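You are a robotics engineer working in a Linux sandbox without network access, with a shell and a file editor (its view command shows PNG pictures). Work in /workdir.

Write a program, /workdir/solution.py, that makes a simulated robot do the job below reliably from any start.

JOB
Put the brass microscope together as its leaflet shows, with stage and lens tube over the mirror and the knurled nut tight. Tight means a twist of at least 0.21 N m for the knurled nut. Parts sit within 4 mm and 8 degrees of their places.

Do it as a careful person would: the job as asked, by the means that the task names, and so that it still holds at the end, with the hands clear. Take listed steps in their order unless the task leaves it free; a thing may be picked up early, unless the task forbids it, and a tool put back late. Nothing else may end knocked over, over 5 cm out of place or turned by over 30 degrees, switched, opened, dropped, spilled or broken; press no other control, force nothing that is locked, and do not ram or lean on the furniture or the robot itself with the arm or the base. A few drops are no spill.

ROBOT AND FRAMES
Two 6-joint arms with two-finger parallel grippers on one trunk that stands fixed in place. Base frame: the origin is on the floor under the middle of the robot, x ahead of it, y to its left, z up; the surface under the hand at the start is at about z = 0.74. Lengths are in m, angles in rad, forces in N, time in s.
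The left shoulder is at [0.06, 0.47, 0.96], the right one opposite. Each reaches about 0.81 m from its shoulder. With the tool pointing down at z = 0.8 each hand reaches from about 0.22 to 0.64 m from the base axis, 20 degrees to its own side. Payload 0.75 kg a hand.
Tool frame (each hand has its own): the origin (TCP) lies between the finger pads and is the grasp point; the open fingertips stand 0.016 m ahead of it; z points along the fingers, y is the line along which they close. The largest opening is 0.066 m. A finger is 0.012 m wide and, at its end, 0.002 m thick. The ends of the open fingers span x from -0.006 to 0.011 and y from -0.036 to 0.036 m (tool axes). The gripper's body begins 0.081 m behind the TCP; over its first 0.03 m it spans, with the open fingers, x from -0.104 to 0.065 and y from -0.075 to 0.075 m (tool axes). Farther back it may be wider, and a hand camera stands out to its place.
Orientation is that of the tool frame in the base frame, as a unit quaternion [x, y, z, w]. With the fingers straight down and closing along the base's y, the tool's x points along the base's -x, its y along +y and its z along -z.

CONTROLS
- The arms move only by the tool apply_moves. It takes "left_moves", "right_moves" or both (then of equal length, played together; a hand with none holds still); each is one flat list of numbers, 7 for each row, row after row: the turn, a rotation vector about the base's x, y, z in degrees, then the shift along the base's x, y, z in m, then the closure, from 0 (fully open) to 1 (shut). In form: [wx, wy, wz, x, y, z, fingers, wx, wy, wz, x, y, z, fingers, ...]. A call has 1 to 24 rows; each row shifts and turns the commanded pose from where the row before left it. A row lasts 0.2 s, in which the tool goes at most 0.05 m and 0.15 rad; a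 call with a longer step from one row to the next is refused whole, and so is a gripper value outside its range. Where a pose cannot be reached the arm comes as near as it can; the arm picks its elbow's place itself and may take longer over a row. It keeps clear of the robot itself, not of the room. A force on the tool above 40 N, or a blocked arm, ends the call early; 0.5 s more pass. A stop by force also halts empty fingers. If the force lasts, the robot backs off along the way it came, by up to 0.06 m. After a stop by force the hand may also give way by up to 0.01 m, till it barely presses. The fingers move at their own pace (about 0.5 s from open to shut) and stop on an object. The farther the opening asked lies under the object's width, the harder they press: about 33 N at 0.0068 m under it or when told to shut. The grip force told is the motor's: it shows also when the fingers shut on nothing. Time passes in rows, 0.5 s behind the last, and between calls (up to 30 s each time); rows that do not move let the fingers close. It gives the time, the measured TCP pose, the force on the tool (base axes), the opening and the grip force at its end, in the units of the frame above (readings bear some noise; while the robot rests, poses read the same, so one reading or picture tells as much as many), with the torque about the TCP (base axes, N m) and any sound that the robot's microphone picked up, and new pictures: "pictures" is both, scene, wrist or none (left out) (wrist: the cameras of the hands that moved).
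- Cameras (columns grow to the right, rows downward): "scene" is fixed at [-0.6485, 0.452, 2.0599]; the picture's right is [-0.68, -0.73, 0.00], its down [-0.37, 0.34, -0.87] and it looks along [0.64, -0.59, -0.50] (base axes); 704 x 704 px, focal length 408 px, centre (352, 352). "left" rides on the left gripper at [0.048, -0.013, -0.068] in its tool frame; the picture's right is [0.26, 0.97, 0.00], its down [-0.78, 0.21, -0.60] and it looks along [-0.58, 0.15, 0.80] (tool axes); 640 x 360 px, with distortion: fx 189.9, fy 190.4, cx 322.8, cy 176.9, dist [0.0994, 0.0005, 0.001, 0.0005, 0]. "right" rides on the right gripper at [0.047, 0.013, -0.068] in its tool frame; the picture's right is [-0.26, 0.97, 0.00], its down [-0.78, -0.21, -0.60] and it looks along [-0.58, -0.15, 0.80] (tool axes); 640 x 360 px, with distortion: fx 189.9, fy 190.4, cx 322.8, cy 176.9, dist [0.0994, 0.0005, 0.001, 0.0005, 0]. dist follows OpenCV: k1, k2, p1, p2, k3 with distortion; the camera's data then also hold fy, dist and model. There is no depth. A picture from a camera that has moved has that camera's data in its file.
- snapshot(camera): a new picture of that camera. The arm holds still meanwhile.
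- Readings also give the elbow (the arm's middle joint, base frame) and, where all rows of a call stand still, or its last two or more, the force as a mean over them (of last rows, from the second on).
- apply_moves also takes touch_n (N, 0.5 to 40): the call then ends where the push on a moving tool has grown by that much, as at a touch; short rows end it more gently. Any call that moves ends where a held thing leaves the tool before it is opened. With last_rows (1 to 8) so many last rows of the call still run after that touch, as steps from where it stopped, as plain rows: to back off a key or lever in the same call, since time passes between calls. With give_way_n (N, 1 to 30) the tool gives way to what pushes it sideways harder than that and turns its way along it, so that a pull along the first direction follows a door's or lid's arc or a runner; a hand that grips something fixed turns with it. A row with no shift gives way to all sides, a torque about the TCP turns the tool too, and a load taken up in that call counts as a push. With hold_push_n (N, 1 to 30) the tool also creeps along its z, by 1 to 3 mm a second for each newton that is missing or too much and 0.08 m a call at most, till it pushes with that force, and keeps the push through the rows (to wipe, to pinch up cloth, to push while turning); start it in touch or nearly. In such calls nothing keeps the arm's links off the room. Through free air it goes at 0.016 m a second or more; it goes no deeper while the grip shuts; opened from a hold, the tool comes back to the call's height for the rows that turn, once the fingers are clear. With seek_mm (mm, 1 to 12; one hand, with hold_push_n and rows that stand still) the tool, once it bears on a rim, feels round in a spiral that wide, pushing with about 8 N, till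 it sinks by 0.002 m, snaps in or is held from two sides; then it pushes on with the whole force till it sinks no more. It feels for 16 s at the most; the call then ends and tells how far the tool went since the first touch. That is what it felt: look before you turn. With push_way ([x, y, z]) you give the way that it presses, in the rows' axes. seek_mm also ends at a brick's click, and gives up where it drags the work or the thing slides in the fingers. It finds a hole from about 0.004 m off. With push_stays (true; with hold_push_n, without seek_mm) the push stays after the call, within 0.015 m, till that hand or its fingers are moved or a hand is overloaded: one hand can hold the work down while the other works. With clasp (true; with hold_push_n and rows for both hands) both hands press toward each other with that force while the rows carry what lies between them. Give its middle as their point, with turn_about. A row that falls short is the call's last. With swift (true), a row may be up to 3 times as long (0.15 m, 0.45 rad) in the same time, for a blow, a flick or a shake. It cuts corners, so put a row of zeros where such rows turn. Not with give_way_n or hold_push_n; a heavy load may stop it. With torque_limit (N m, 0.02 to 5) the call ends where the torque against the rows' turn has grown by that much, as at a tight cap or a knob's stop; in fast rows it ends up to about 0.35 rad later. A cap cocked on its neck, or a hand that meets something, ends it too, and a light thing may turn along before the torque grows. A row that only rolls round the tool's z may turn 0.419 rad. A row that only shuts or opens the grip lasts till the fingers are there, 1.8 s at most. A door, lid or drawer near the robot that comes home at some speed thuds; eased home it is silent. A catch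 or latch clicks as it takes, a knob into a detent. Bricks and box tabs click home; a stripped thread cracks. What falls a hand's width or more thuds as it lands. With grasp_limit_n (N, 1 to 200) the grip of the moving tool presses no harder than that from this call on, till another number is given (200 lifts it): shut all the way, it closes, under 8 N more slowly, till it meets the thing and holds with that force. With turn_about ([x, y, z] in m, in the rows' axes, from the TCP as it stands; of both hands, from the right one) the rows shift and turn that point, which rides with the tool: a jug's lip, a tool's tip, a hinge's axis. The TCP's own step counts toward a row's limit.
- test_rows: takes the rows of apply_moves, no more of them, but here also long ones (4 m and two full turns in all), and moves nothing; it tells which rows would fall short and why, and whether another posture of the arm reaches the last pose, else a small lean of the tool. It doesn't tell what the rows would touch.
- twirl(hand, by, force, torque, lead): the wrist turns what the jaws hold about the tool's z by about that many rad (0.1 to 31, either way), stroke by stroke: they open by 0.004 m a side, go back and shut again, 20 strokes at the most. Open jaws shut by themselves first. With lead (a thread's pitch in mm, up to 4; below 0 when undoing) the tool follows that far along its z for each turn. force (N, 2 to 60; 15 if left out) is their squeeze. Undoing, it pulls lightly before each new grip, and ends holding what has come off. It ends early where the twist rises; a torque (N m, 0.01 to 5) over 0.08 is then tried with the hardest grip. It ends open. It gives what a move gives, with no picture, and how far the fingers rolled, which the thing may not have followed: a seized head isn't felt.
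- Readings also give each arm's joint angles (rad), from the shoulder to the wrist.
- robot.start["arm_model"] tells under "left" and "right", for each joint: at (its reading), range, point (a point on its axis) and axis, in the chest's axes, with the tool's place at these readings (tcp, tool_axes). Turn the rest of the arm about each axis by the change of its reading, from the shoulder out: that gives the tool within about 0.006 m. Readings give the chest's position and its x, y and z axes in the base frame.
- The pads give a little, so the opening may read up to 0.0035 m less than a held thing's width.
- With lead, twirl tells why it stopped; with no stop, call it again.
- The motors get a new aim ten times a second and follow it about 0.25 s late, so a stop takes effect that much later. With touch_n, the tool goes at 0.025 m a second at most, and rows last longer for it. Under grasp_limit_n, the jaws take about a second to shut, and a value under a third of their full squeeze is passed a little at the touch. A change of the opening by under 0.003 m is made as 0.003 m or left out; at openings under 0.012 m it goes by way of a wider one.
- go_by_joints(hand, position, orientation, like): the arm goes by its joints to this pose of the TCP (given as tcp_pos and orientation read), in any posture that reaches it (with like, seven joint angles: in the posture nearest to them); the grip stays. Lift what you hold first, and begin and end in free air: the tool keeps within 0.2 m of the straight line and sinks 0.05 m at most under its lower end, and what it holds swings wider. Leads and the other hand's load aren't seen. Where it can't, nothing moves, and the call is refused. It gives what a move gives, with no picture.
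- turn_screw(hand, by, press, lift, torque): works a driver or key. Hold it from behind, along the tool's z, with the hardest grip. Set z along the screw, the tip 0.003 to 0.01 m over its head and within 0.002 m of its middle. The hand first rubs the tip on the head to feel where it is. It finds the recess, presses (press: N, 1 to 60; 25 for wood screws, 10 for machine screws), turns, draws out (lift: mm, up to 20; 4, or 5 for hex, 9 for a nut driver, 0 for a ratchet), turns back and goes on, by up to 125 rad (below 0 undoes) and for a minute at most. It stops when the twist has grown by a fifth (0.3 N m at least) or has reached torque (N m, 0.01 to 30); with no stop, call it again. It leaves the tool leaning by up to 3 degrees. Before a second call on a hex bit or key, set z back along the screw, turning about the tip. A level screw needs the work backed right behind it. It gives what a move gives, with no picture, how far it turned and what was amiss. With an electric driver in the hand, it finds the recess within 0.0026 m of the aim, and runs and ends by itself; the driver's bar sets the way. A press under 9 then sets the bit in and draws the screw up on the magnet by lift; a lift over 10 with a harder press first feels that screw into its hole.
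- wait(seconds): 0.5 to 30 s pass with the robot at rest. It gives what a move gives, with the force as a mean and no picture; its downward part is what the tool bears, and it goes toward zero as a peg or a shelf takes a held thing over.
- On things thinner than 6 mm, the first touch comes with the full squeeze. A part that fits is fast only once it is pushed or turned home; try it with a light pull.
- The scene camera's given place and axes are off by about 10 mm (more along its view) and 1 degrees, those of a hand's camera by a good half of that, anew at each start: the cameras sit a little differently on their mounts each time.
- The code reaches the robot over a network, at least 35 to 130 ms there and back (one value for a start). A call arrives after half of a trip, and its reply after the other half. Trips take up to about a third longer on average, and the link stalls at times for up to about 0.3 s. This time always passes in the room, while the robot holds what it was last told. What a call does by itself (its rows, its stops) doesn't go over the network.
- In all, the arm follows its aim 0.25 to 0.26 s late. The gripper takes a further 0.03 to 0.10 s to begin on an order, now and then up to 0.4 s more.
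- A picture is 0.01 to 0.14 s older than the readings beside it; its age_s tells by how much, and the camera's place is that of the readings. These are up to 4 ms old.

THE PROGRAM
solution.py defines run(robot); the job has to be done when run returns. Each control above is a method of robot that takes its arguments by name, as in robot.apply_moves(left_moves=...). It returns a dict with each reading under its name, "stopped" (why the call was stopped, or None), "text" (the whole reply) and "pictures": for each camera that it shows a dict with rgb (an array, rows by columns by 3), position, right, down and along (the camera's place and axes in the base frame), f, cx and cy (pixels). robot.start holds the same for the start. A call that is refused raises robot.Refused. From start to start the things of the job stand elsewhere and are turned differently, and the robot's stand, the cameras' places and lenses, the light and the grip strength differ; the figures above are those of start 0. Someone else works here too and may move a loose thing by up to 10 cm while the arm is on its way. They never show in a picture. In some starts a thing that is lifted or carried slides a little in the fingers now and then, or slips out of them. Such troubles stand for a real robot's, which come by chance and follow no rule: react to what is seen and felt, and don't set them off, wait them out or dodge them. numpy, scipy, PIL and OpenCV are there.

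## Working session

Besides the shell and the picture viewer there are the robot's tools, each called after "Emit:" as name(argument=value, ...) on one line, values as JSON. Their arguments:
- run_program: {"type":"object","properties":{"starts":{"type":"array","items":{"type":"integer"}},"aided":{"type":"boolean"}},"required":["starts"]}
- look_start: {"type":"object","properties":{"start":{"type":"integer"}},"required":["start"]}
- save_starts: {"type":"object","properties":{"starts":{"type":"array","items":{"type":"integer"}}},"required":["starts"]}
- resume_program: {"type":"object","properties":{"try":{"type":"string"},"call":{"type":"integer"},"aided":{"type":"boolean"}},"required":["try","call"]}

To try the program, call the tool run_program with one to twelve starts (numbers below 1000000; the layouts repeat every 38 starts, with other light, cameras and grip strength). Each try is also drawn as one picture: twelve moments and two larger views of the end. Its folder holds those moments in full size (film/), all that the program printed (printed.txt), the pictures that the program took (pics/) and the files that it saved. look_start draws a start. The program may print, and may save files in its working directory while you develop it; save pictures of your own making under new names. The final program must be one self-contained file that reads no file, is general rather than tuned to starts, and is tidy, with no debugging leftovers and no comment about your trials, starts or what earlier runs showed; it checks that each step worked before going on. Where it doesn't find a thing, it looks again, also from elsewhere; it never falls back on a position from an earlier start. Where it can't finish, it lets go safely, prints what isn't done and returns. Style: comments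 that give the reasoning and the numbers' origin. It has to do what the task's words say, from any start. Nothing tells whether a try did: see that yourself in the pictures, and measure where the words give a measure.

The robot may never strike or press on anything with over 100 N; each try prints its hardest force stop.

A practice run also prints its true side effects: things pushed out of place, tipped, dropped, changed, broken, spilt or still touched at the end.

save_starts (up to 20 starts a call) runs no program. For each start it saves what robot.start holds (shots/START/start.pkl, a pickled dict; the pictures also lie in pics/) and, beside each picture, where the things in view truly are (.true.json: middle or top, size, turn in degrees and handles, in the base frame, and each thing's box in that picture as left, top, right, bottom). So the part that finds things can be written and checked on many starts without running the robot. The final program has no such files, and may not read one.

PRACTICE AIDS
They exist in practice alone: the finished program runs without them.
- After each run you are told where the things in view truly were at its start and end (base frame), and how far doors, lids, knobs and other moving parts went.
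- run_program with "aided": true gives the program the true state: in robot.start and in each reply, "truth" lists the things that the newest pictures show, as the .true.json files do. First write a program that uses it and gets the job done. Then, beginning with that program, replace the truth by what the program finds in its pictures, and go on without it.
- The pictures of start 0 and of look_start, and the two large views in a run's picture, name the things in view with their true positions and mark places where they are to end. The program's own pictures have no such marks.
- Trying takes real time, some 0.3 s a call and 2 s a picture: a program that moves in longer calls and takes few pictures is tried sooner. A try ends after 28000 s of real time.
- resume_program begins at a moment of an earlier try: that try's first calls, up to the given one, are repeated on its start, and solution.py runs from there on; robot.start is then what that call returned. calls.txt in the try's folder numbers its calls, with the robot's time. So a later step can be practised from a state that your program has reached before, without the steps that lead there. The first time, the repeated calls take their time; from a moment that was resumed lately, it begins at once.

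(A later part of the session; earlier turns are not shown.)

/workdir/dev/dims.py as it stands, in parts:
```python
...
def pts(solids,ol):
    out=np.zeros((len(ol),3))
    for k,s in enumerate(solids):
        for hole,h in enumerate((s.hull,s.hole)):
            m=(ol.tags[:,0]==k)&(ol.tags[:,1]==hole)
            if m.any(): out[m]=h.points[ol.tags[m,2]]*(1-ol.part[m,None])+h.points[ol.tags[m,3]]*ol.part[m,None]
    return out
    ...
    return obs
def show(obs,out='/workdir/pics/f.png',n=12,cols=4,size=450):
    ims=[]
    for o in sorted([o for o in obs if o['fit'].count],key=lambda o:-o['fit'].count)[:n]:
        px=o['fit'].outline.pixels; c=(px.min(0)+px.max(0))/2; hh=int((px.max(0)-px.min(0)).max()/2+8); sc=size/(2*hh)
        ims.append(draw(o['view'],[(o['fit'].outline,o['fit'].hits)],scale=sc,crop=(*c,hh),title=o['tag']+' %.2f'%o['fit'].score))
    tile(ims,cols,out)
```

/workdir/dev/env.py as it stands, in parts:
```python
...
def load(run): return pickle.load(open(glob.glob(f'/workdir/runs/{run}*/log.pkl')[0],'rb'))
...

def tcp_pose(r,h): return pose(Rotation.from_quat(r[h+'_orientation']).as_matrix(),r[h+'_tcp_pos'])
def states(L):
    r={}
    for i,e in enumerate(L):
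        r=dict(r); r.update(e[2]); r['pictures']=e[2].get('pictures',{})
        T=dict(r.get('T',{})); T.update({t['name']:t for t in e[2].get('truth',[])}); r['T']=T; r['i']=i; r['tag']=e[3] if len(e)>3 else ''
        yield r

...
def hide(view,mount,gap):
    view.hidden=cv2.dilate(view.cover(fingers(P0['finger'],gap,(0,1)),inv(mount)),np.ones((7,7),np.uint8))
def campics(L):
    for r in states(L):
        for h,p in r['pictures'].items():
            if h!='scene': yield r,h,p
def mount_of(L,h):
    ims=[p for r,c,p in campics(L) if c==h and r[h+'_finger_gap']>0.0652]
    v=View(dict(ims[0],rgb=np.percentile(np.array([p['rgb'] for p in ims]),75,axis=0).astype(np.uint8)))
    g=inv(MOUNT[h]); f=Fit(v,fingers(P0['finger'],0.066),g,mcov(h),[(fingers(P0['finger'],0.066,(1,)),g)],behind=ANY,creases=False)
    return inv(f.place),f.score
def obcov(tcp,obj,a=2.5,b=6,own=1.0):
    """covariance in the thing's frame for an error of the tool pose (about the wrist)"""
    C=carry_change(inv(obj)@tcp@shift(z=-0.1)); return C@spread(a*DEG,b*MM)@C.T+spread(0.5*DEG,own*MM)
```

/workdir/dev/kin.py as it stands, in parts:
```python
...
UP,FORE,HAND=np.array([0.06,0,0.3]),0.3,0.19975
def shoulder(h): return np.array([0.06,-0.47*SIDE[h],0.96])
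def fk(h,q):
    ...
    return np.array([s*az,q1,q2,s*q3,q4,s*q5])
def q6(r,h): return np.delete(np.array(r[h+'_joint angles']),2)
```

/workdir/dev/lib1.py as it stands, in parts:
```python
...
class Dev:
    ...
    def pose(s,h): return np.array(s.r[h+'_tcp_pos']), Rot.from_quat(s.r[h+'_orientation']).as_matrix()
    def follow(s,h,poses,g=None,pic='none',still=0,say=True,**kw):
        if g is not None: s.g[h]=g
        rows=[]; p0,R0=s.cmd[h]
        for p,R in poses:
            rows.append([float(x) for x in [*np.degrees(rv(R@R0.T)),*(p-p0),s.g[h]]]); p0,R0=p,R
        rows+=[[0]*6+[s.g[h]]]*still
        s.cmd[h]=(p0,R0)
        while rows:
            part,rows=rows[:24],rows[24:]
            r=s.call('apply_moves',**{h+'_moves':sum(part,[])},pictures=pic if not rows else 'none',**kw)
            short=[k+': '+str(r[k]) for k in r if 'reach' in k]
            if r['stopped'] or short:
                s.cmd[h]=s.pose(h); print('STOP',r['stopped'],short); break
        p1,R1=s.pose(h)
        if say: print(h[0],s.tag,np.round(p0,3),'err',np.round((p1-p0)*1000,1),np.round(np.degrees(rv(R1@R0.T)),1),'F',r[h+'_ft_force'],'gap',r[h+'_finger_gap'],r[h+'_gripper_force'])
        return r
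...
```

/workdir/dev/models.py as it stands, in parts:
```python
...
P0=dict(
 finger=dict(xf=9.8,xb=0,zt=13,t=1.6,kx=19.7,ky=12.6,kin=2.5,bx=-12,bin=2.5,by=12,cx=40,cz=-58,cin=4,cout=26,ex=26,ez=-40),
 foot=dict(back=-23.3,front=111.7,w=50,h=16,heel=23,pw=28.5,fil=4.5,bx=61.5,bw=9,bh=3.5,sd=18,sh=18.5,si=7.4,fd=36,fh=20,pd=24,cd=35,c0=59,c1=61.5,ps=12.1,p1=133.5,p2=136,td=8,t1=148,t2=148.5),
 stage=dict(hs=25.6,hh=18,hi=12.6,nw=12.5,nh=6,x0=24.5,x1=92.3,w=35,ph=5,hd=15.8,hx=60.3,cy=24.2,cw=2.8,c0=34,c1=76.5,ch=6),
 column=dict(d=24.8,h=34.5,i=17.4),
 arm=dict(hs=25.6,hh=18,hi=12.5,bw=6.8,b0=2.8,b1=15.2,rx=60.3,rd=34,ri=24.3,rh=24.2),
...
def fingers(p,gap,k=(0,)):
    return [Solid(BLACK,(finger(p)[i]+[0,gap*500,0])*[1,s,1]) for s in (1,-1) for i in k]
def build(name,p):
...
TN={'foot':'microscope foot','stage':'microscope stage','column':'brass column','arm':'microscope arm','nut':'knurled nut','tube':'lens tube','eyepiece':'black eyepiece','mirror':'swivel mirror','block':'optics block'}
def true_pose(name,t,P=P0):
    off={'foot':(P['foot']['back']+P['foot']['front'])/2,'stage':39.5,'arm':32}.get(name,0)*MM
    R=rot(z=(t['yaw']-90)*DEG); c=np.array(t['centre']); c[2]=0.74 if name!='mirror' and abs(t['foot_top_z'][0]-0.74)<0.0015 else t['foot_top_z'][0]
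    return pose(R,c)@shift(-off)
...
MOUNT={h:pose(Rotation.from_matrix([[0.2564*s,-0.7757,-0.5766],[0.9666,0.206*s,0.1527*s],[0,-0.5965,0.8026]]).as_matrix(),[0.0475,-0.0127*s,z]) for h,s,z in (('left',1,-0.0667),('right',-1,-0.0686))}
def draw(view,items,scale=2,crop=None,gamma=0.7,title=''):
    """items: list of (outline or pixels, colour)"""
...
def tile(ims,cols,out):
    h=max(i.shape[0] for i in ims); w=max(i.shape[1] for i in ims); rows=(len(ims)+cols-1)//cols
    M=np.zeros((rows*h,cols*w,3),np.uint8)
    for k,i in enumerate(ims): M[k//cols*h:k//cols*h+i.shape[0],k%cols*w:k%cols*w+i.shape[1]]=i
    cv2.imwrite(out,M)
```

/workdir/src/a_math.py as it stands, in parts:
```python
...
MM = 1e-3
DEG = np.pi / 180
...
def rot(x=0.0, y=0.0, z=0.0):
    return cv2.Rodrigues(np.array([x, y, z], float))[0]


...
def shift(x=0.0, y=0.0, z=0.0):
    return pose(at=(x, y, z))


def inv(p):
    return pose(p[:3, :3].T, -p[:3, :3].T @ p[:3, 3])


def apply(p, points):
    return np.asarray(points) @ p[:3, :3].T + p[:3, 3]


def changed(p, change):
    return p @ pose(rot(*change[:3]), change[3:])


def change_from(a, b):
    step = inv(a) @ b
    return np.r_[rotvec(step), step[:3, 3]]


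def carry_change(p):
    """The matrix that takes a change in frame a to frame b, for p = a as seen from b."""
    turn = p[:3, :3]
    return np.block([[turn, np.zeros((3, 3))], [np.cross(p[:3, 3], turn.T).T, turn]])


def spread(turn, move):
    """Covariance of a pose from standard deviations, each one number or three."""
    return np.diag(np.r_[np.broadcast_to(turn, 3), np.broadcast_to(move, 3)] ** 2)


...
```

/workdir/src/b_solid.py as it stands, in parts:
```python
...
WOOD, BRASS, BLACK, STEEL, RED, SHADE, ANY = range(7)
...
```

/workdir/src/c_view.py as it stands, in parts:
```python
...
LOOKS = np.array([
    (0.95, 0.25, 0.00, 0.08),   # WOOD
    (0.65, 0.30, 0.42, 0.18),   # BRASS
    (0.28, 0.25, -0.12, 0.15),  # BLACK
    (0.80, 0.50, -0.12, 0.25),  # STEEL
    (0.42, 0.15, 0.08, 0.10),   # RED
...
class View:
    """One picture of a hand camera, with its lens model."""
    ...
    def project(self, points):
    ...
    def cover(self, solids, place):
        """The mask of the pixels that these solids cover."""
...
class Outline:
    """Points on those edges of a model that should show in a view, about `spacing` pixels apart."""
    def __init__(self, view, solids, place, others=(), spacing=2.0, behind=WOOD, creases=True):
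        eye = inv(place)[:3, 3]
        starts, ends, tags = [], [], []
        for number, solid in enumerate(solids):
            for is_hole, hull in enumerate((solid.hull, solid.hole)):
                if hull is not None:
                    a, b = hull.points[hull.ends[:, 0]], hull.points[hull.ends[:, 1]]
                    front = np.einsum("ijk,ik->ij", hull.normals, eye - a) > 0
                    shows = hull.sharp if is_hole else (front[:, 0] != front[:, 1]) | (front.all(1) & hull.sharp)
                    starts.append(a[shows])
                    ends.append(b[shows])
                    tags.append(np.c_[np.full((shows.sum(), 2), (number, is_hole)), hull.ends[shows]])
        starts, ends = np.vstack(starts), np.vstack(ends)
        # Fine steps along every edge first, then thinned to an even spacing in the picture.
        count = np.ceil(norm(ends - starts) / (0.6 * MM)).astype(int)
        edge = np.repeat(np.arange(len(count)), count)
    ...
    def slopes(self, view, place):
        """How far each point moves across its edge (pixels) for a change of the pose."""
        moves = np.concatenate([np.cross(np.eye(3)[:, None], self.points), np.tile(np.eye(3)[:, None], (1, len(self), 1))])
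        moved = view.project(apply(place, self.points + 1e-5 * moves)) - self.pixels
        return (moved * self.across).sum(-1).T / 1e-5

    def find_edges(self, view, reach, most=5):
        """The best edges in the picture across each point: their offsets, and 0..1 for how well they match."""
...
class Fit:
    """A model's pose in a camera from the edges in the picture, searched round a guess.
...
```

```bash
cd /workdir; cat > /tmp/t2.py <<'EOF'
exec(open('/workdir/dev/env.py').read())
from scipy.optimize import least_squares
K={}; exec(open('/workdir/dev/kin.py').read(),K)
D=pickle.load(open('/tmp/kin_008_start22.pkl','rb'))+pickle.load(open('/tmp/kin_008_start13.pkl','rb'))
u=np.array([57.3,57.3,57.3,1e3,1e3,1e3])
def lever(h,q):
    s=K['SIDE'][h]; A=K['rz'](s*q[0])@K['ry'](q[1]); B=A@K['ry'](q[2]-np.pi/2); el=A@K['UP']; w=el+B[:,0]*0.3
    p,R=K['fk'](h,q); c=w+0.11*R[:,2]; rad=np.array([np.cos(s*q[0]),np.sin(s*q[0]),0])
    g=np.array([0,0,-1.]); t=np.cross(c-w,g)
    return np.array([0,(0.8*el/2+0.9*(el+w)/2+0.8*c)@rad,(0.9*(w-el)/2+0.8*(c-el))@rad,s*t@B[:,0],t@(B@K['rx'](s*q[3]))[:,1],0])
for mode in (0,1,2):
  print('mode',mode)
  for run in sorted({d['run'] for d in D}):
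    for h in ('left','right'):
        E=[d for d in D if d['run']==run and d['h']==h and d['tag']!='small' and d['score']>0.5]
        def errs(x):
            out=[]
            for d in E:
                q=d['q']+x[:6]*DEG+(mode>=1)*np.r_[0,x[12:16],0]*DEG*lever(h,d['q'])/np.array([1,.6,.4,.1,.1,1])
                p,R=K['fk'](h,q); T=pose(R,p)
                if mode==2: T=pose(rot(*x[16:19]*DEG),K['shoulder'](h)+x[19:22]*MM)@shift(*-K['shoulder'](h))@T
                cam=changed(T@MOUNT[h],x[6:12]/u)
                out.append(change_from(d['place'],inv(cam)@d['X']))
            return np.array(out)
        W=[np.linalg.cholesky(np.linalg.inv(np.linalg.inv(d['info']+1e-3*np.eye(6))*2+spread(0.1*DEG,0.4*MM))).T for d in E]
        sig=np.array([3]*6+[0.7]*3+[5]*3+[2]*4+[0.5]*3+[3]*3)
        r=least_squares(lambda x:np.r_[np.einsum('ijk,ik->ij',W,errs(x)).ravel(),x/sig],np.zeros(22),loss='soft_l1')
        print(run,h,len(E),'dq',r.x[:6].round(1),'m',r.x[6:12].round(1),'fingers',(change_from(MOUNT[h],E[0]['mount'])*u).round(1),'sag',r.x[12:16].round(1),r.x[16:].round(1) if mode==2 else '','rms',np.sqrt(np.mean((errs(r.x)*u)**2,0)).round(2),'%.0f'%r.cost)
EOF
python3 /tmp/t2.py
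```

```text
mode 0
008_start13 left 24 dq [-0.4  0.3 -0.2  0.1  0.8  1.1] m [ -0.2  -0.2  -0.2  -0.2  -0.1 -10.6] fingers [ 1.   1.  -1.7 -5.1 -1.7 -2. ] sag [0. 0. 0. 0.]  rms [0.31 0.25 0.16 0.46 0.75 0.64] 51
008_start13 right 21 dq [-0.6  0.2 -0.1  2.8 -0.8 -1.5] m [ 0.  -0.2 -0.2 -3.  -1.1  5. ] fingers [ 0.2 -0.4 -0.1 -9.7 -0.7  2. ] sag [0. 0. 0. 0.]  rms [0.63 0.37 0.19 0.74 0.96 1.08] 72
008_start22 left 23 dq [ 0.5  0.1 -0.2  0.4 -1.6 -0.2] m [ -0.2   0.    0.1  -0.7  -2.  -15.6] fingers [ 1.4  0.7 -1.2 -5.1 -1.2 -3.7] sag [0. 0. 0. 0.]  rms [0.25 0.32 0.15 0.57 1.1  1.23] 80
008_start22 right 23 dq [ 1.2 -0.2  0.4 -1.  -3.3  2. ] m [-0.9  0.3  0.4 -2.2 -1.7 -6. ] fingers [ 0.2  0.8 -0.1 -2.3  3.  -7.3] sag [0. 0. 0. 0.]  rms [0.21 0.45 0.18 0.89 1.08 1.15] 96
008_start8 left 23 dq [-1.   0.2 -0.3  2.6  0.1  2.5] m [-0.3 -0.1 -0.2  0.7 -2.3 -1.4] fingers [ 1.1 -0.2  0.6  2.2  1.3 -6.9] sag [0. 0. 0. 0.]  rms [0.19 0.25 0.11 0.48 0.73 0.64] 45
008_start8 right 22 dq [ 0.9  0.7 -0.6 -2.2  0.2 -1.9] m [ 0.2 -0.2 -0.3 -0.2  0.7 -9.9] fingers [  0.9   0.9  -0.4  -2.3   3.8 -14.8] sag [0. 0. 0. 0.]  rms [0.21 0.26 0.16 0.73 0.59 0.68] 56
mode 1
008_start13 left 24 dq [-0.4  1.1 -0.4  0.1  0.9  1.1] m [ -0.2  -0.2  -0.2  -0.    0.9 -12.6] fingers [ 1.   1.  -1.7 -5.1 -1.7 -2. ] sag [-0.3 -0.1 -0.4 -0.1]  rms [0.27 0.19 0.16 0.46 0.77 0.63] 46
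008_start13 right 21 dq [-0.6 -1.  -0.4  2.7 -1.1 -1.5] m [ 0.1 -0.2 -0.2 -2.8 -1.7  6.8] fingers [ 0.2 -0.4 -0.1 -9.7 -0.7  2. ] sag [ 0.5  1.   0.3 -0.2]  rms [0.58 0.27 0.17 0.68 1.   1.03] 60
008_start22 left 23 dq [ 0.5 -0.9  0.6  0.5 -1.7 -0.3] m [ -0.1   0.1   0.1  -1.6  -2.1 -14.3] fingers [ 1.4  0.7 -1.2 -5.1 -1.2 -3.7] sag [ 0.5 -0.4  0.6 -0.2]  rms [0.28 0.27 0.13 0.54 0.82 0.7 ] 60
008_start22 right 23 dq [ 1.2 -0.9 -0.4 -0.9 -3.2  2. ] m [-0.9  0.3  0.4 -1.6 -2.  -5.2] fingers [ 0.2  0.8 -0.1 -2.3  3.  -7.3] sag [ 0.3  1.3  0.2 -0.9]  rms [0.26 0.43 0.17 0.69 0.99 0.91] 79
008_start8 left 23 dq [-1.   0.3 -1.2  2.7 -0.   2.5] m [-0.3 -0.  -0.2  0.4 -1.7 -2. ] fingers [ 1.1 -0.2  0.6  2.2  1.3 -6.9] sag [-0.1  1.2  0.  -0.7]  rms [0.16 0.25 0.11 0.38 0.62 0.55] 37
008_start8 right 22 dq [ 0.9  1.1 -2.5 -2.2  0.3 -1.9] m [  0.2  -0.2  -0.2  -0.    0.3 -10. ] fingers [  0.9   0.9  -0.4  -2.3   3.8 -14.8] sag [-0.2  1.8  0.2 -0.1]  rms [0.21 0.25 0.18 0.72 0.54 0.56] 52
mode 2
008_start13 left 24 dq [0.  0.7 0.4 0.2 0.8 1.4] m [ -0.3  -0.2  -0.2  -0.4  -0.7 -11.1] fingers [ 1.   1.  -1.7 -5.1 -1.7 -2. ] sag [-0.2 -0.4 -0.  -0.1] [-0.  -0.2 -0.   4.7  1.6  1.9] rms [0.29 0.17 0.15 0.5  0.6  0.62] 37
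008_start13 right 21 dq [-0.9  0.5 -1.8  2.8 -1.1 -1.8] m [ 0.2 -0.1 -0.1 -3.4 -0.3  6.3] fingers [ 0.2 -0.4 -0.1 -9.7 -0.7  2. ] sag [-0.1  1.3 -0.2 -0.2] [-0.2 -0.1 -0.  -5.9 -1.6  0.5] rms [0.55 0.24 0.16 0.65 0.7  0.93] 45
008_start22 left 23 dq [-0.   0.8 -0.8  0.4 -1.7 -0.7] m [ -0.1   0.2   0.2  -2.   -1.1 -14.8] fingers [ 1.4  0.7 -1.2 -5.1 -1.2 -3.7] sag [-0.1 -0.2  0.1 -0.1] [-0.1  0.2  0.  -7.3  1.3  0.6] rms [0.21 0.27 0.12 0.47 0.56 0.6 ] 44
008_start22 right 23 dq [ 0.5  0.3 -1.7 -1.  -3.4  1.4] m [-0.5  0.1  0.2 -1.  -0.4 -3.2] fingers [ 0.2  0.8 -0.1 -2.3  3.  -7.3] sag [-0.2  1.6 -0.1 -0.6] [  0.1  -0.    0.  -10.6  -0.5  -0.5] rms [0.15 0.29 0.1  0.54 0.64 0.76] 51
008_start8 left 23 dq [-0.8  0.3 -0.9  2.5 -0.2  2.7] m [-0.3  0.1 -0.1 -0.2 -3.2 -0.2] fingers [ 1.1 -0.2  0.6  2.2  1.3 -6.9] sag [ 0.1  1.1  0.3 -0.3] [-0.4  0.1  0.   1.5  1.2  2.3] rms [0.13 0.19 0.11 0.4  0.54 0.56] 30
008_start8 right 22 dq [ 0.8  0.8 -2.1 -2.1  0.4 -2. ] m [ 0.2  0.1 -0.  -1.7  0.  -9.8] fingers [  0.9   0.9  -0.4  -2.3   3.8 -14.8] sag [-0.1  1.6  0.4 -0.2] [-0.1 -0.4  0.  -0.4  2.5  0.9] rms [0.16 0.22 0.19 0.66 0.54 0.58] 47
```

```bash
cd /workdir; cat > dev/bundle.py <<'EOF'
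exec(open('/workdir/dev/env.py').read())
import os
K={}; exec(open('/workdir/dev/kin.py').read(),K)
U=np.array([57.3,57.3,57.3,1e3,1e3,1e3])
if os.path.exists('/workdir/dev/P.json'):
    for n,p in json.load(open('/workdir/dev/P.json')).items(): P0[n].update({k:v for k,v in p.items() if k in P0[n]})
P=copy.deepcopy(P0)
FIX={'foot':['w','t2'],'stage':['w'],'tube':['h'],'nut':['h','bd'],'finger':['kin','by','cx','cz','cin','cout','ex','ez'],'mirror':['pd'],'block':['l','w']}
def fkp(h,q): p,R=K['fk'](h,q); return pose(R,p)
def mk(n,p,gap=None): return fingers(p,gap) if n=='finger' else build(n,p)
x={}; sig={}
def var(k,s):
    if k not in x: sig[k]=np.atleast_1d(np.array(s,float)); x[k]=np.zeros(len(sig[k]))
    return x[k]
pics=[]
for run in sys.argv[1:]:
    L=load(run); allT=list(states(L))[-1]['T']
    for r,h,p in campics(L):
        if r['tag']=='small' and r['i']%8: continue
        T=dict(allT); T.update(r['T']); R=Rotation.from_quat(r[h+'_orientation']).as_matrix()
        if R[2,2]>-0.7: continue
        th={n:T[TN[n]] for n in TN if TN[n] in T and T[TN[n]].get('tilt',0)<(1 if n!='mirror' else 3) and T[TN[n]]['foot_top_z'][0]<(0.765 if n=='mirror' else 0.7415)}
        pics.append(dict(run=run,h=h,i=r['i'],view=View(p),q=np.delete(r[h+'_joint angles'],2),gap=r[h+'_finger_gap'],th=th,load=r[h+'_gripper_force']>3))
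print(len(pics))
def tool(pc,dq=0): return changed(fkp(pc['h'],pc['q']+var((pc['run'],pc['h'],'dq'),[2*DEG]*6)+dq),var((pc['run'],pc['i'],pc['h']),[0.3*DEG]*3+[1.2*MM]*3))
def mount(pc): return changed(MOUNT[pc['h']],var((pc['run'],pc['h'],'m'),[0.5*DEG]*3+[5*MM]*3))
def thing(pc,n):
    t=pc['th'][n]; k=(pc['run'],n,tuple(t['centre']),t['yaw'])
    return k,changed(true_pose(n,t,P),var(k,[0.02*DEG if n!='mirror' else 1*DEG]*2+[0.3*DEG,0.4*MM,0.4*MM,0.05*MM if n!='mirror' else 0.3*MM]))
def intr(pc):
    a=var((pc['run'],pc['h'],'f'),[0.03,0.005,4,4,0.005]); v=pc['view']
    v.focal=np.array([189.9,190.4])*(1+a[0]+a[1]*np.array([1,-1])); v.centre=np.array([322.3,176.4])+a[2:4]; v.dist=np.array([0.0994+a[4],0.0005,0.001,0.0005,0])
def rows(pc,first):
    """linear rows for one picture"""
    intr(pc); v=pc['view']; T=tool(pc); M=mount(pc); cam=T@M; out=[]
    hid=cv2.dilate(v.cover(fingers(P['finger'],pc['gap'],(0,1)),inv(M)),np.ones((9,9),np.uint8))
    Jq=np.array([change_from(T,tool(pc,np.eye(6)[j]*1e-5))/1e-5 for j in range(6)]).T
    pl={n:inv(cam)@thing(pc,n)[1] for n in pc['th']}; pl={n:a for n,a in pl.items() if a[2,3]>0.02}
    pc['ols']=[]
    for n in list(pl)+([] if pc['load'] else ['finger']):
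        if n=='finger':
            v.hidden=hid*0; place=inv(M); gp=round(pc['gap'],3); S=SOL(n,None,gp); ol=Outline(v,S,place,[(fingers(P['finger'],gp,(1,)),place)],behind=ANY,creases=False,spacing=3)
        else:
            gp=None; v.hidden=hid; place=pl[n]; S=SOL(n,None); ol=Outline(v,S,place,[(SOL(m,None),pl[m]) for m in pl if m!=n],spacing=3)
        if len(ol)<15: continue
        off,match=ol.find_edges(v,REACH); near=match*np.exp(-0.5*(off/WIDTH)**2); bel=near/(near.sum(1,keepdims=True)+0.06)
        w=bel.sum(1); res=(bel*off).sum(1)/np.maximum(w,1e-9); hits=(np.minimum(2*match,1)*np.exp(-0.5*(off/0.9)**2)).max(1)
        pc['ols'].append((n,ol,hits,res,w))
        w=w*ol.weight/max(2,ol.weight.sum()/40)/WIDTH**2*(0.15 if n=='finger' else 1)
        sl=ol.slopes(v,place); J={}
        J[pc['run'],pc['h'],'m']=-sl@carry_change(inv(place))
        if n!='finger':
            Jt=-sl@carry_change(inv(M@place)); J[pc['run'],pc['i'],pc['h']]=Jt; J[pc['run'],pc['h'],'dq']=Jt@Jq; J[thing(pc,n)[0]]=sl
        d=ol.pixels-v.centre; c=apply(place,ol.points); xy=c[:,:2]/c[:,2:]
        J[pc['run'],pc['h'],'f']=np.c_[(d*ol.across).sum(1),(d*[1,-1]*ol.across).sum(1),ol.across,(xy*v.focal*ol.across).sum(1)*(xy**2).sum(1)]
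        if not first:
            J['dim',n]=np.array([((v.project(apply(place,pts(SOL(n,k,gp),ol)))-ol.pixels)*ol.across).sum(1)/0.05 for k in FREE[n]]).T
            br=LOOKS[ol.stuff,0]; var((pc['run'],pc['h'],'bias'),[0.3]); J[pc['run'],pc['h'],'bias']=np.clip((br[1]-br[0])/0.6,-1,1)[:,None]
            res=res-J[pc['run'],pc['h'],'bias']@x[pc['run'],pc['h'],'bias']
        out.append((J,res,w))
    return out
FREE={n:[k for k in P[n] if k not in FIX.get(n,[])] for n in P}
for n in P: var(('dim',n),[1.5]*len(FREE[n]))
cache={}
def SOL(n,k,gap=None):
    if (n,k,gap) not in cache: cache[n,k,gap]=mk(n,dict(P[n],**({k:P[n][k]+0.05} if k else {})),gap)
    return cache[n,k,gap]
def solve(R):
    keys=list(x); at=dict(zip(keys,np.cumsum([0]+[len(x[k]) for k in keys]))); N=sum(len(x[k]) for k in keys)
    s=np.concatenate([sig[k] for k in keys]); H=np.eye(N); b=-np.concatenate([x[k] for k in keys])/s
    for J,res,w in R:
        idx=np.concatenate([at[k]+np.arange(len(x[k])) for k in J]); A=np.hstack(list(J.values()))*s[idx]
        H[np.ix_(idx,idx)]+=(A.T*w)@A; b[idx]+=(A.T*w)@res
    d=np.linalg.solve(H,b)*s
    for k in keys: x[k]+=d[at[k]:at[k]+len(x[k])]
# start: foot fits give the joint offsets
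for rep in range(2):
    R=[]
    for pc in pics:
        if 'foot' not in pc['th']: continue
        intr(pc); T=tool(pc); M=mount(pc); k,X=thing(pc,'foot'); v=pc['view']; hide(v,M,pc['gap']); g=inv(T@M)@X
        if g[2,3]<0.05: continue
        f=Fit(v,SOL('foot',None),g,obcov(T,X,*((2.5,7),(0.7,3))[rep]))
        if f.score<0.55 or f.count<200: continue
        Jq=np.array([change_from(T,tool(pc,np.eye(6)[j]*1e-5))/1e-5 for j in range(6)]).T; Jt=-carry_change(inv(M@g))
        W=np.linalg.cholesky(np.linalg.inv(np.linalg.inv(f.information+1e-3*np.eye(6))*4+spread(0.3*DEG,1*MM))).T
        R.append(({(pc['run'],pc['h'],'m'):-W@carry_change(inv(g)),(pc['run'],pc['i'],pc['h']):W@Jt,(pc['run'],pc['h'],'dq'):W@Jt@Jq},W@change_from(g,f.place),np.ones(6)))
    solve(R)
for it,(REACH,WIDTH) in enumerate([(12,4),(10,3),(8,2.2),(6,1.6),(5,1.3),(4,1.1),(4,1),(4,0.9),(4,0.8),(4,0.8),(4,0.7),(4,0.7)]):
    t=time.time(); R=sum((rows(pc,it<2) for pc in pics),[]); solve(R)
    for n in P:
        for k,d in zip(FREE[n],x['dim',n]): P[n][k]=round(P0[n][k]+float(d),2)
    cache.clear()
    print(it,'%.0fs'%(time.time()-t),{n:round(float(np.mean(np.concatenate([o[2] for pc in pics for o in pc['ols'] if o[0]==n] or [[0]]))),2) for n in P},flush=True)
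for k in x:
    if k[2:]==('dq',): print(k[:2],'dq',np.degrees(x[k]).round(1),'m',(x[k[:2]+('m',)]*U).round(1),'f',(x[k[:2]+('f',)]*[100,100,1,1,100]).round(2),x.get(k[:2]+('bias',)))
print('transient',np.sqrt(np.mean([(x[k]*U)**2 for k in x if isinstance(k[1],int)],0)))
for n in P: print(f' {n}=dict('+','.join(f'{k}={v:g}' for k,v in P[n].items())+'),')
json.dump(P,open('/workdir/dev/Pnew.json','w'))
pickle.dump(dict(x=x,pics=[dict(run=pc['run'],h=pc['h'],i=pc['i'],cam=tool(pc)@mount(pc),mount=mount(pc),focal=pc['view'].focal,centre=pc['view'].centre,things={n:thing(pc,n)[1] for n in pc['th']},ols=[(n,ol.pixels,ol.across,ol.stuff,h,res,w) for n,ol,h,res,w in pc['ols']]) for pc in pics]),open('/tmp/bundle.pkl','wb'))
sel=pics[::max(1,len(pics)//8)][:8]
tile([draw(pc['view'],[(o[1],o[2]) for o in pc['ols']],scale=1.5,title=f"{pc['run']} {pc['i']}") for pc in sel],2,'/workdir/pics/f.png')
EOF
time python3 dev/bundle.py 006 007 008_start22 008_start13 008_start8
```

```text
284
0 13s {'finger': 0.42, 'foot': 0.58, 'stage': 0.41, 'column': 0.39, 'arm': 0.42, 'nut': 0.42, 'tube': 0.36, 'eyepiece': 0.47, 'mirror': 0.45, 'block': 0.43}
1 13s {'finger': 0.52, 'foot': 0.57, 'stage': 0.5, 'column': 0.64, 'arm': 0.55, 'nut': 0.64, 'tube': 0.46, 'eyepiece': 0.55, 'mirror': 0.52, 'block': 0.51}
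2 17s {'finger': 0.57, 'foot': 0.57, 'stage': 0.59, 'column': 0.74, 'arm': 0.63, 'nut': 0.73, 'tube': 0.56, 'eyepiece': 0.6, 'mirror': 0.55, 'block': 0.54}
3 18s {'finger': 0.63, 'foot': 0.58, 'stage': 0.66, 'column': 0.76, 'arm': 0.67, 'nut': 0.8, 'tube': 0.61, 'eyepiece': 0.65, 'mirror': 0.57, 'block': 0.61}
4 18s {'finger': 0.66, 'foot': 0.59, 'stage': 0.69, 'column': 0.77, 'arm': 0.68, 'nut': 0.83, 'tube': 0.63, 'eyepiece': 0.68, 'mirror': 0.57, 'block': 0.66}
5 17s {'finger': 0.68, 'foot': 0.6, 'stage': 0.7, 'column': 0.78, 'arm': 0.69, 'nut': 0.83, 'tube': 0.64, 'eyepiece': 0.7, 'mirror': 0.58, 'block': 0.67}
6 14s {'finger': 0.69, 'foot': 0.61, 'stage': 0.7, 'column': 0.78, 'arm': 0.69, 'nut': 0.84, 'tube': 0.64, 'eyepiece': 0.7, 'mirror': 0.59, 'block': 0.68}
7 15s {'finger': 0.7, 'foot': 0.61, 'stage': 0.71, 'column': 0.78, 'arm': 0.69, 'nut': 0.84, 'tube': 0.65, 'eyepiece': 0.71, 'mirror': 0.59, 'block': 0.69}
8 16s {'finger': 0.71, 'foot': 0.61, 'stage': 0.71, 'column': 0.79, 'arm': 0.7, 'nut': 0.84, 'tube': 0.65, 'eyepiece': 0.71, 'mirror': 0.6, 'block': 0.69}
9 16s {'finger': 0.71, 'foot': 0.62, 'stage': 0.71, 'column': 0.79, 'arm': 0.7, 'nut': 0.84, 'tube': 0.65, 'eyepiece': 0.71, 'mirror': 0.6, 'block': 0.69}
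10 17s {'finger': 0.71, 'foot': 0.62, 'stage': 0.71, 'column': 0.79, 'arm': 0.7, 'nut': 0.84, 'tube': 0.65, 'eyepiece': 0.72, 'mirror': 0.6, 'block': 0.69}
11 17s {'finger': 0.72, 'foot': 0.62, 'stage': 0.71, 'column': 0.79, 'arm': 0.7, 'nut': 0.84, 'tube': 0.65, 'eyepiece': 0.72, 'mirror': 0.6, 'block': 0.69}
('006', 'right') dq [ 0.  -0.5  0.3 -0.6 -0.1 -1.3] m [-0.1 -0.  -0.5  0.9  0.1  2.8] f [ 0.68  0.   -0.62 -1.31  0.01] [-0.11]
('006', 'left') dq [-0.3 -0.   0.   0.1  0.5 -1.4] m [-0.8 -0.  -0.8  7.3  5.6  4.6] f [ 0.48 -0.05  0.44  0.3   0.09] [-0.15]
('007', 'right') dq [ 1.1  0.3 -0.  -2.7 -0.7 -0. ] m [-0.1  0.6 -0.6 -5.1  0.9 12.1] f [0.46 0.05 0.29 0.29 0.17] [-0.06]
('007', 'left') dq [-1.7 -0.4  0.4  4.6  0.2 -3.4] m [-0.2  0.4 -0.1  4.1 -2.5 -6.4] f [ 0.29  0.05 -0.15  0.73 -0.02] [-0.09]
('008_start22', 'right') dq [ 1.4 -0.9  1.4 -1.1 -3.8  2.6] m [-0.8  0.5 -0.1 -1.2 -0.2 -3.5] f [-0.13  0.1   0.5   0.36 -0.28] [-0.04]
('008_start22', 'left') dq [ 0.5 -0.7  0.9  0.5 -2.3 -0.8] m [ -0.2   0.5  -0.3  -2.   -0.5 -13.4] f [-0.27  0.14  0.25  0.72 -0.38] [-0.04]
('008_start13', 'right') dq [-0.5 -0.1  0.4  2.6 -1.2 -1.4] m [-0.1 -0.1 -0.3 -1.9 -0.7  4.6] f [-0.08  0.03  0.43  0.46 -0.04] [-0.17]
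('008_start13', 'left') dq [-0.3  0.4 -0.5 -0.   1.1  1.4] m [ -0.2  -0.3  -0.1   0.1   0.1 -12.7] f [ 0.32 -0.    0.11  0.22  0.29] [-0.12]
('008_start8', 'right') dq [ 1.   0.7 -0.6 -2.3  0.1 -2.5] m [ -0.2  -0.6   0.2   1.1   0.8 -11.4] f [-0.09  0.17  0.29  0.88 -0.12] [-0.07]
('008_start8', 'left') dq [-0.9 -0.5  0.5  2.5 -0.3  2.8] m [-0.3 -0.  -0.1  0.2 -2.6 -0.4] f [0.16 0.07 0.17 0.59 0.  ] [-0.16]
transient [0.23 0.18 0.11 0.96 0.91 0.71]
 finger=dict(xf=8.72,xb=-1.31,zt=14.73,t=1.56,kx=17.81,ky=19.06,kin=2.5,bx=-15.59,bin=3.72,by=12,cx=40,cz=-58,cin=4,cout=26,ex=26,ez=-40),
 foot=dict(back=-24.69,front=110.58,w=50,h=18.64,heel=22.82,pw=27.32,fil=7.87,bx=60.09,bw=8.82,bh=5.06,sd=17.69,sh=19.48,si=6.84,fd=35.81,fh=20.6,pd=23.05,cd=33.61,c0=60.24,c1=62.56,ps=11.98,p1=132.3,p2=134.37,td=7.68,t1=147.75,t2=148.5),
 stage=dict(hs=25.52,hh=17.91,hi=12.29,nw=13.04,nh=4.48,x0=24.15,x1=91.99,w=35,ph=4.69,hd=15.38,hx=60.24,cy=24.1,cw=2.49,c0=34.64,c1=74.14,ch=5.61),
 column=dict(d=24.78,h=34.22,i=17.2),
 arm=dict(hs=25.56,hh=17.55,hi=12.27,bw=6.57,b0=2.44,b1=14.74,rx=60.03,rd=33.86,ri=23.93,rh=23.97),
 nut=dict(d=29.65,h=15,i=7.91,h0=4.29,bd=16),
 tube=dict(d=23.39,i=18.75,h=111,cd=32.98,c0=56.3,c1=60.74,n0=15.98,n1=19.7,nd=16.78,od=12.39),
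 eyepiece=dict(d=26.35,h=32.29,c0=20.5,bd=17.71,ld=9.89),
 mirror=dict(pd=6.5,b0=15.59,b1=16.1,w=19.14,t=0.32,s=5.79,sh=39.17,cz=33.14,dd=33.11,dt=4.08,tilt=40.22,gd=30.07),
 block=dict(l=85,w=30,h=33.5,x1=56.24,d1=10.07,x2=-0.01,d2=19.8,x3=-55.02,d3=24.85),
real	3m44.222s
user	4m12.389s
sys	0m2.935s
```

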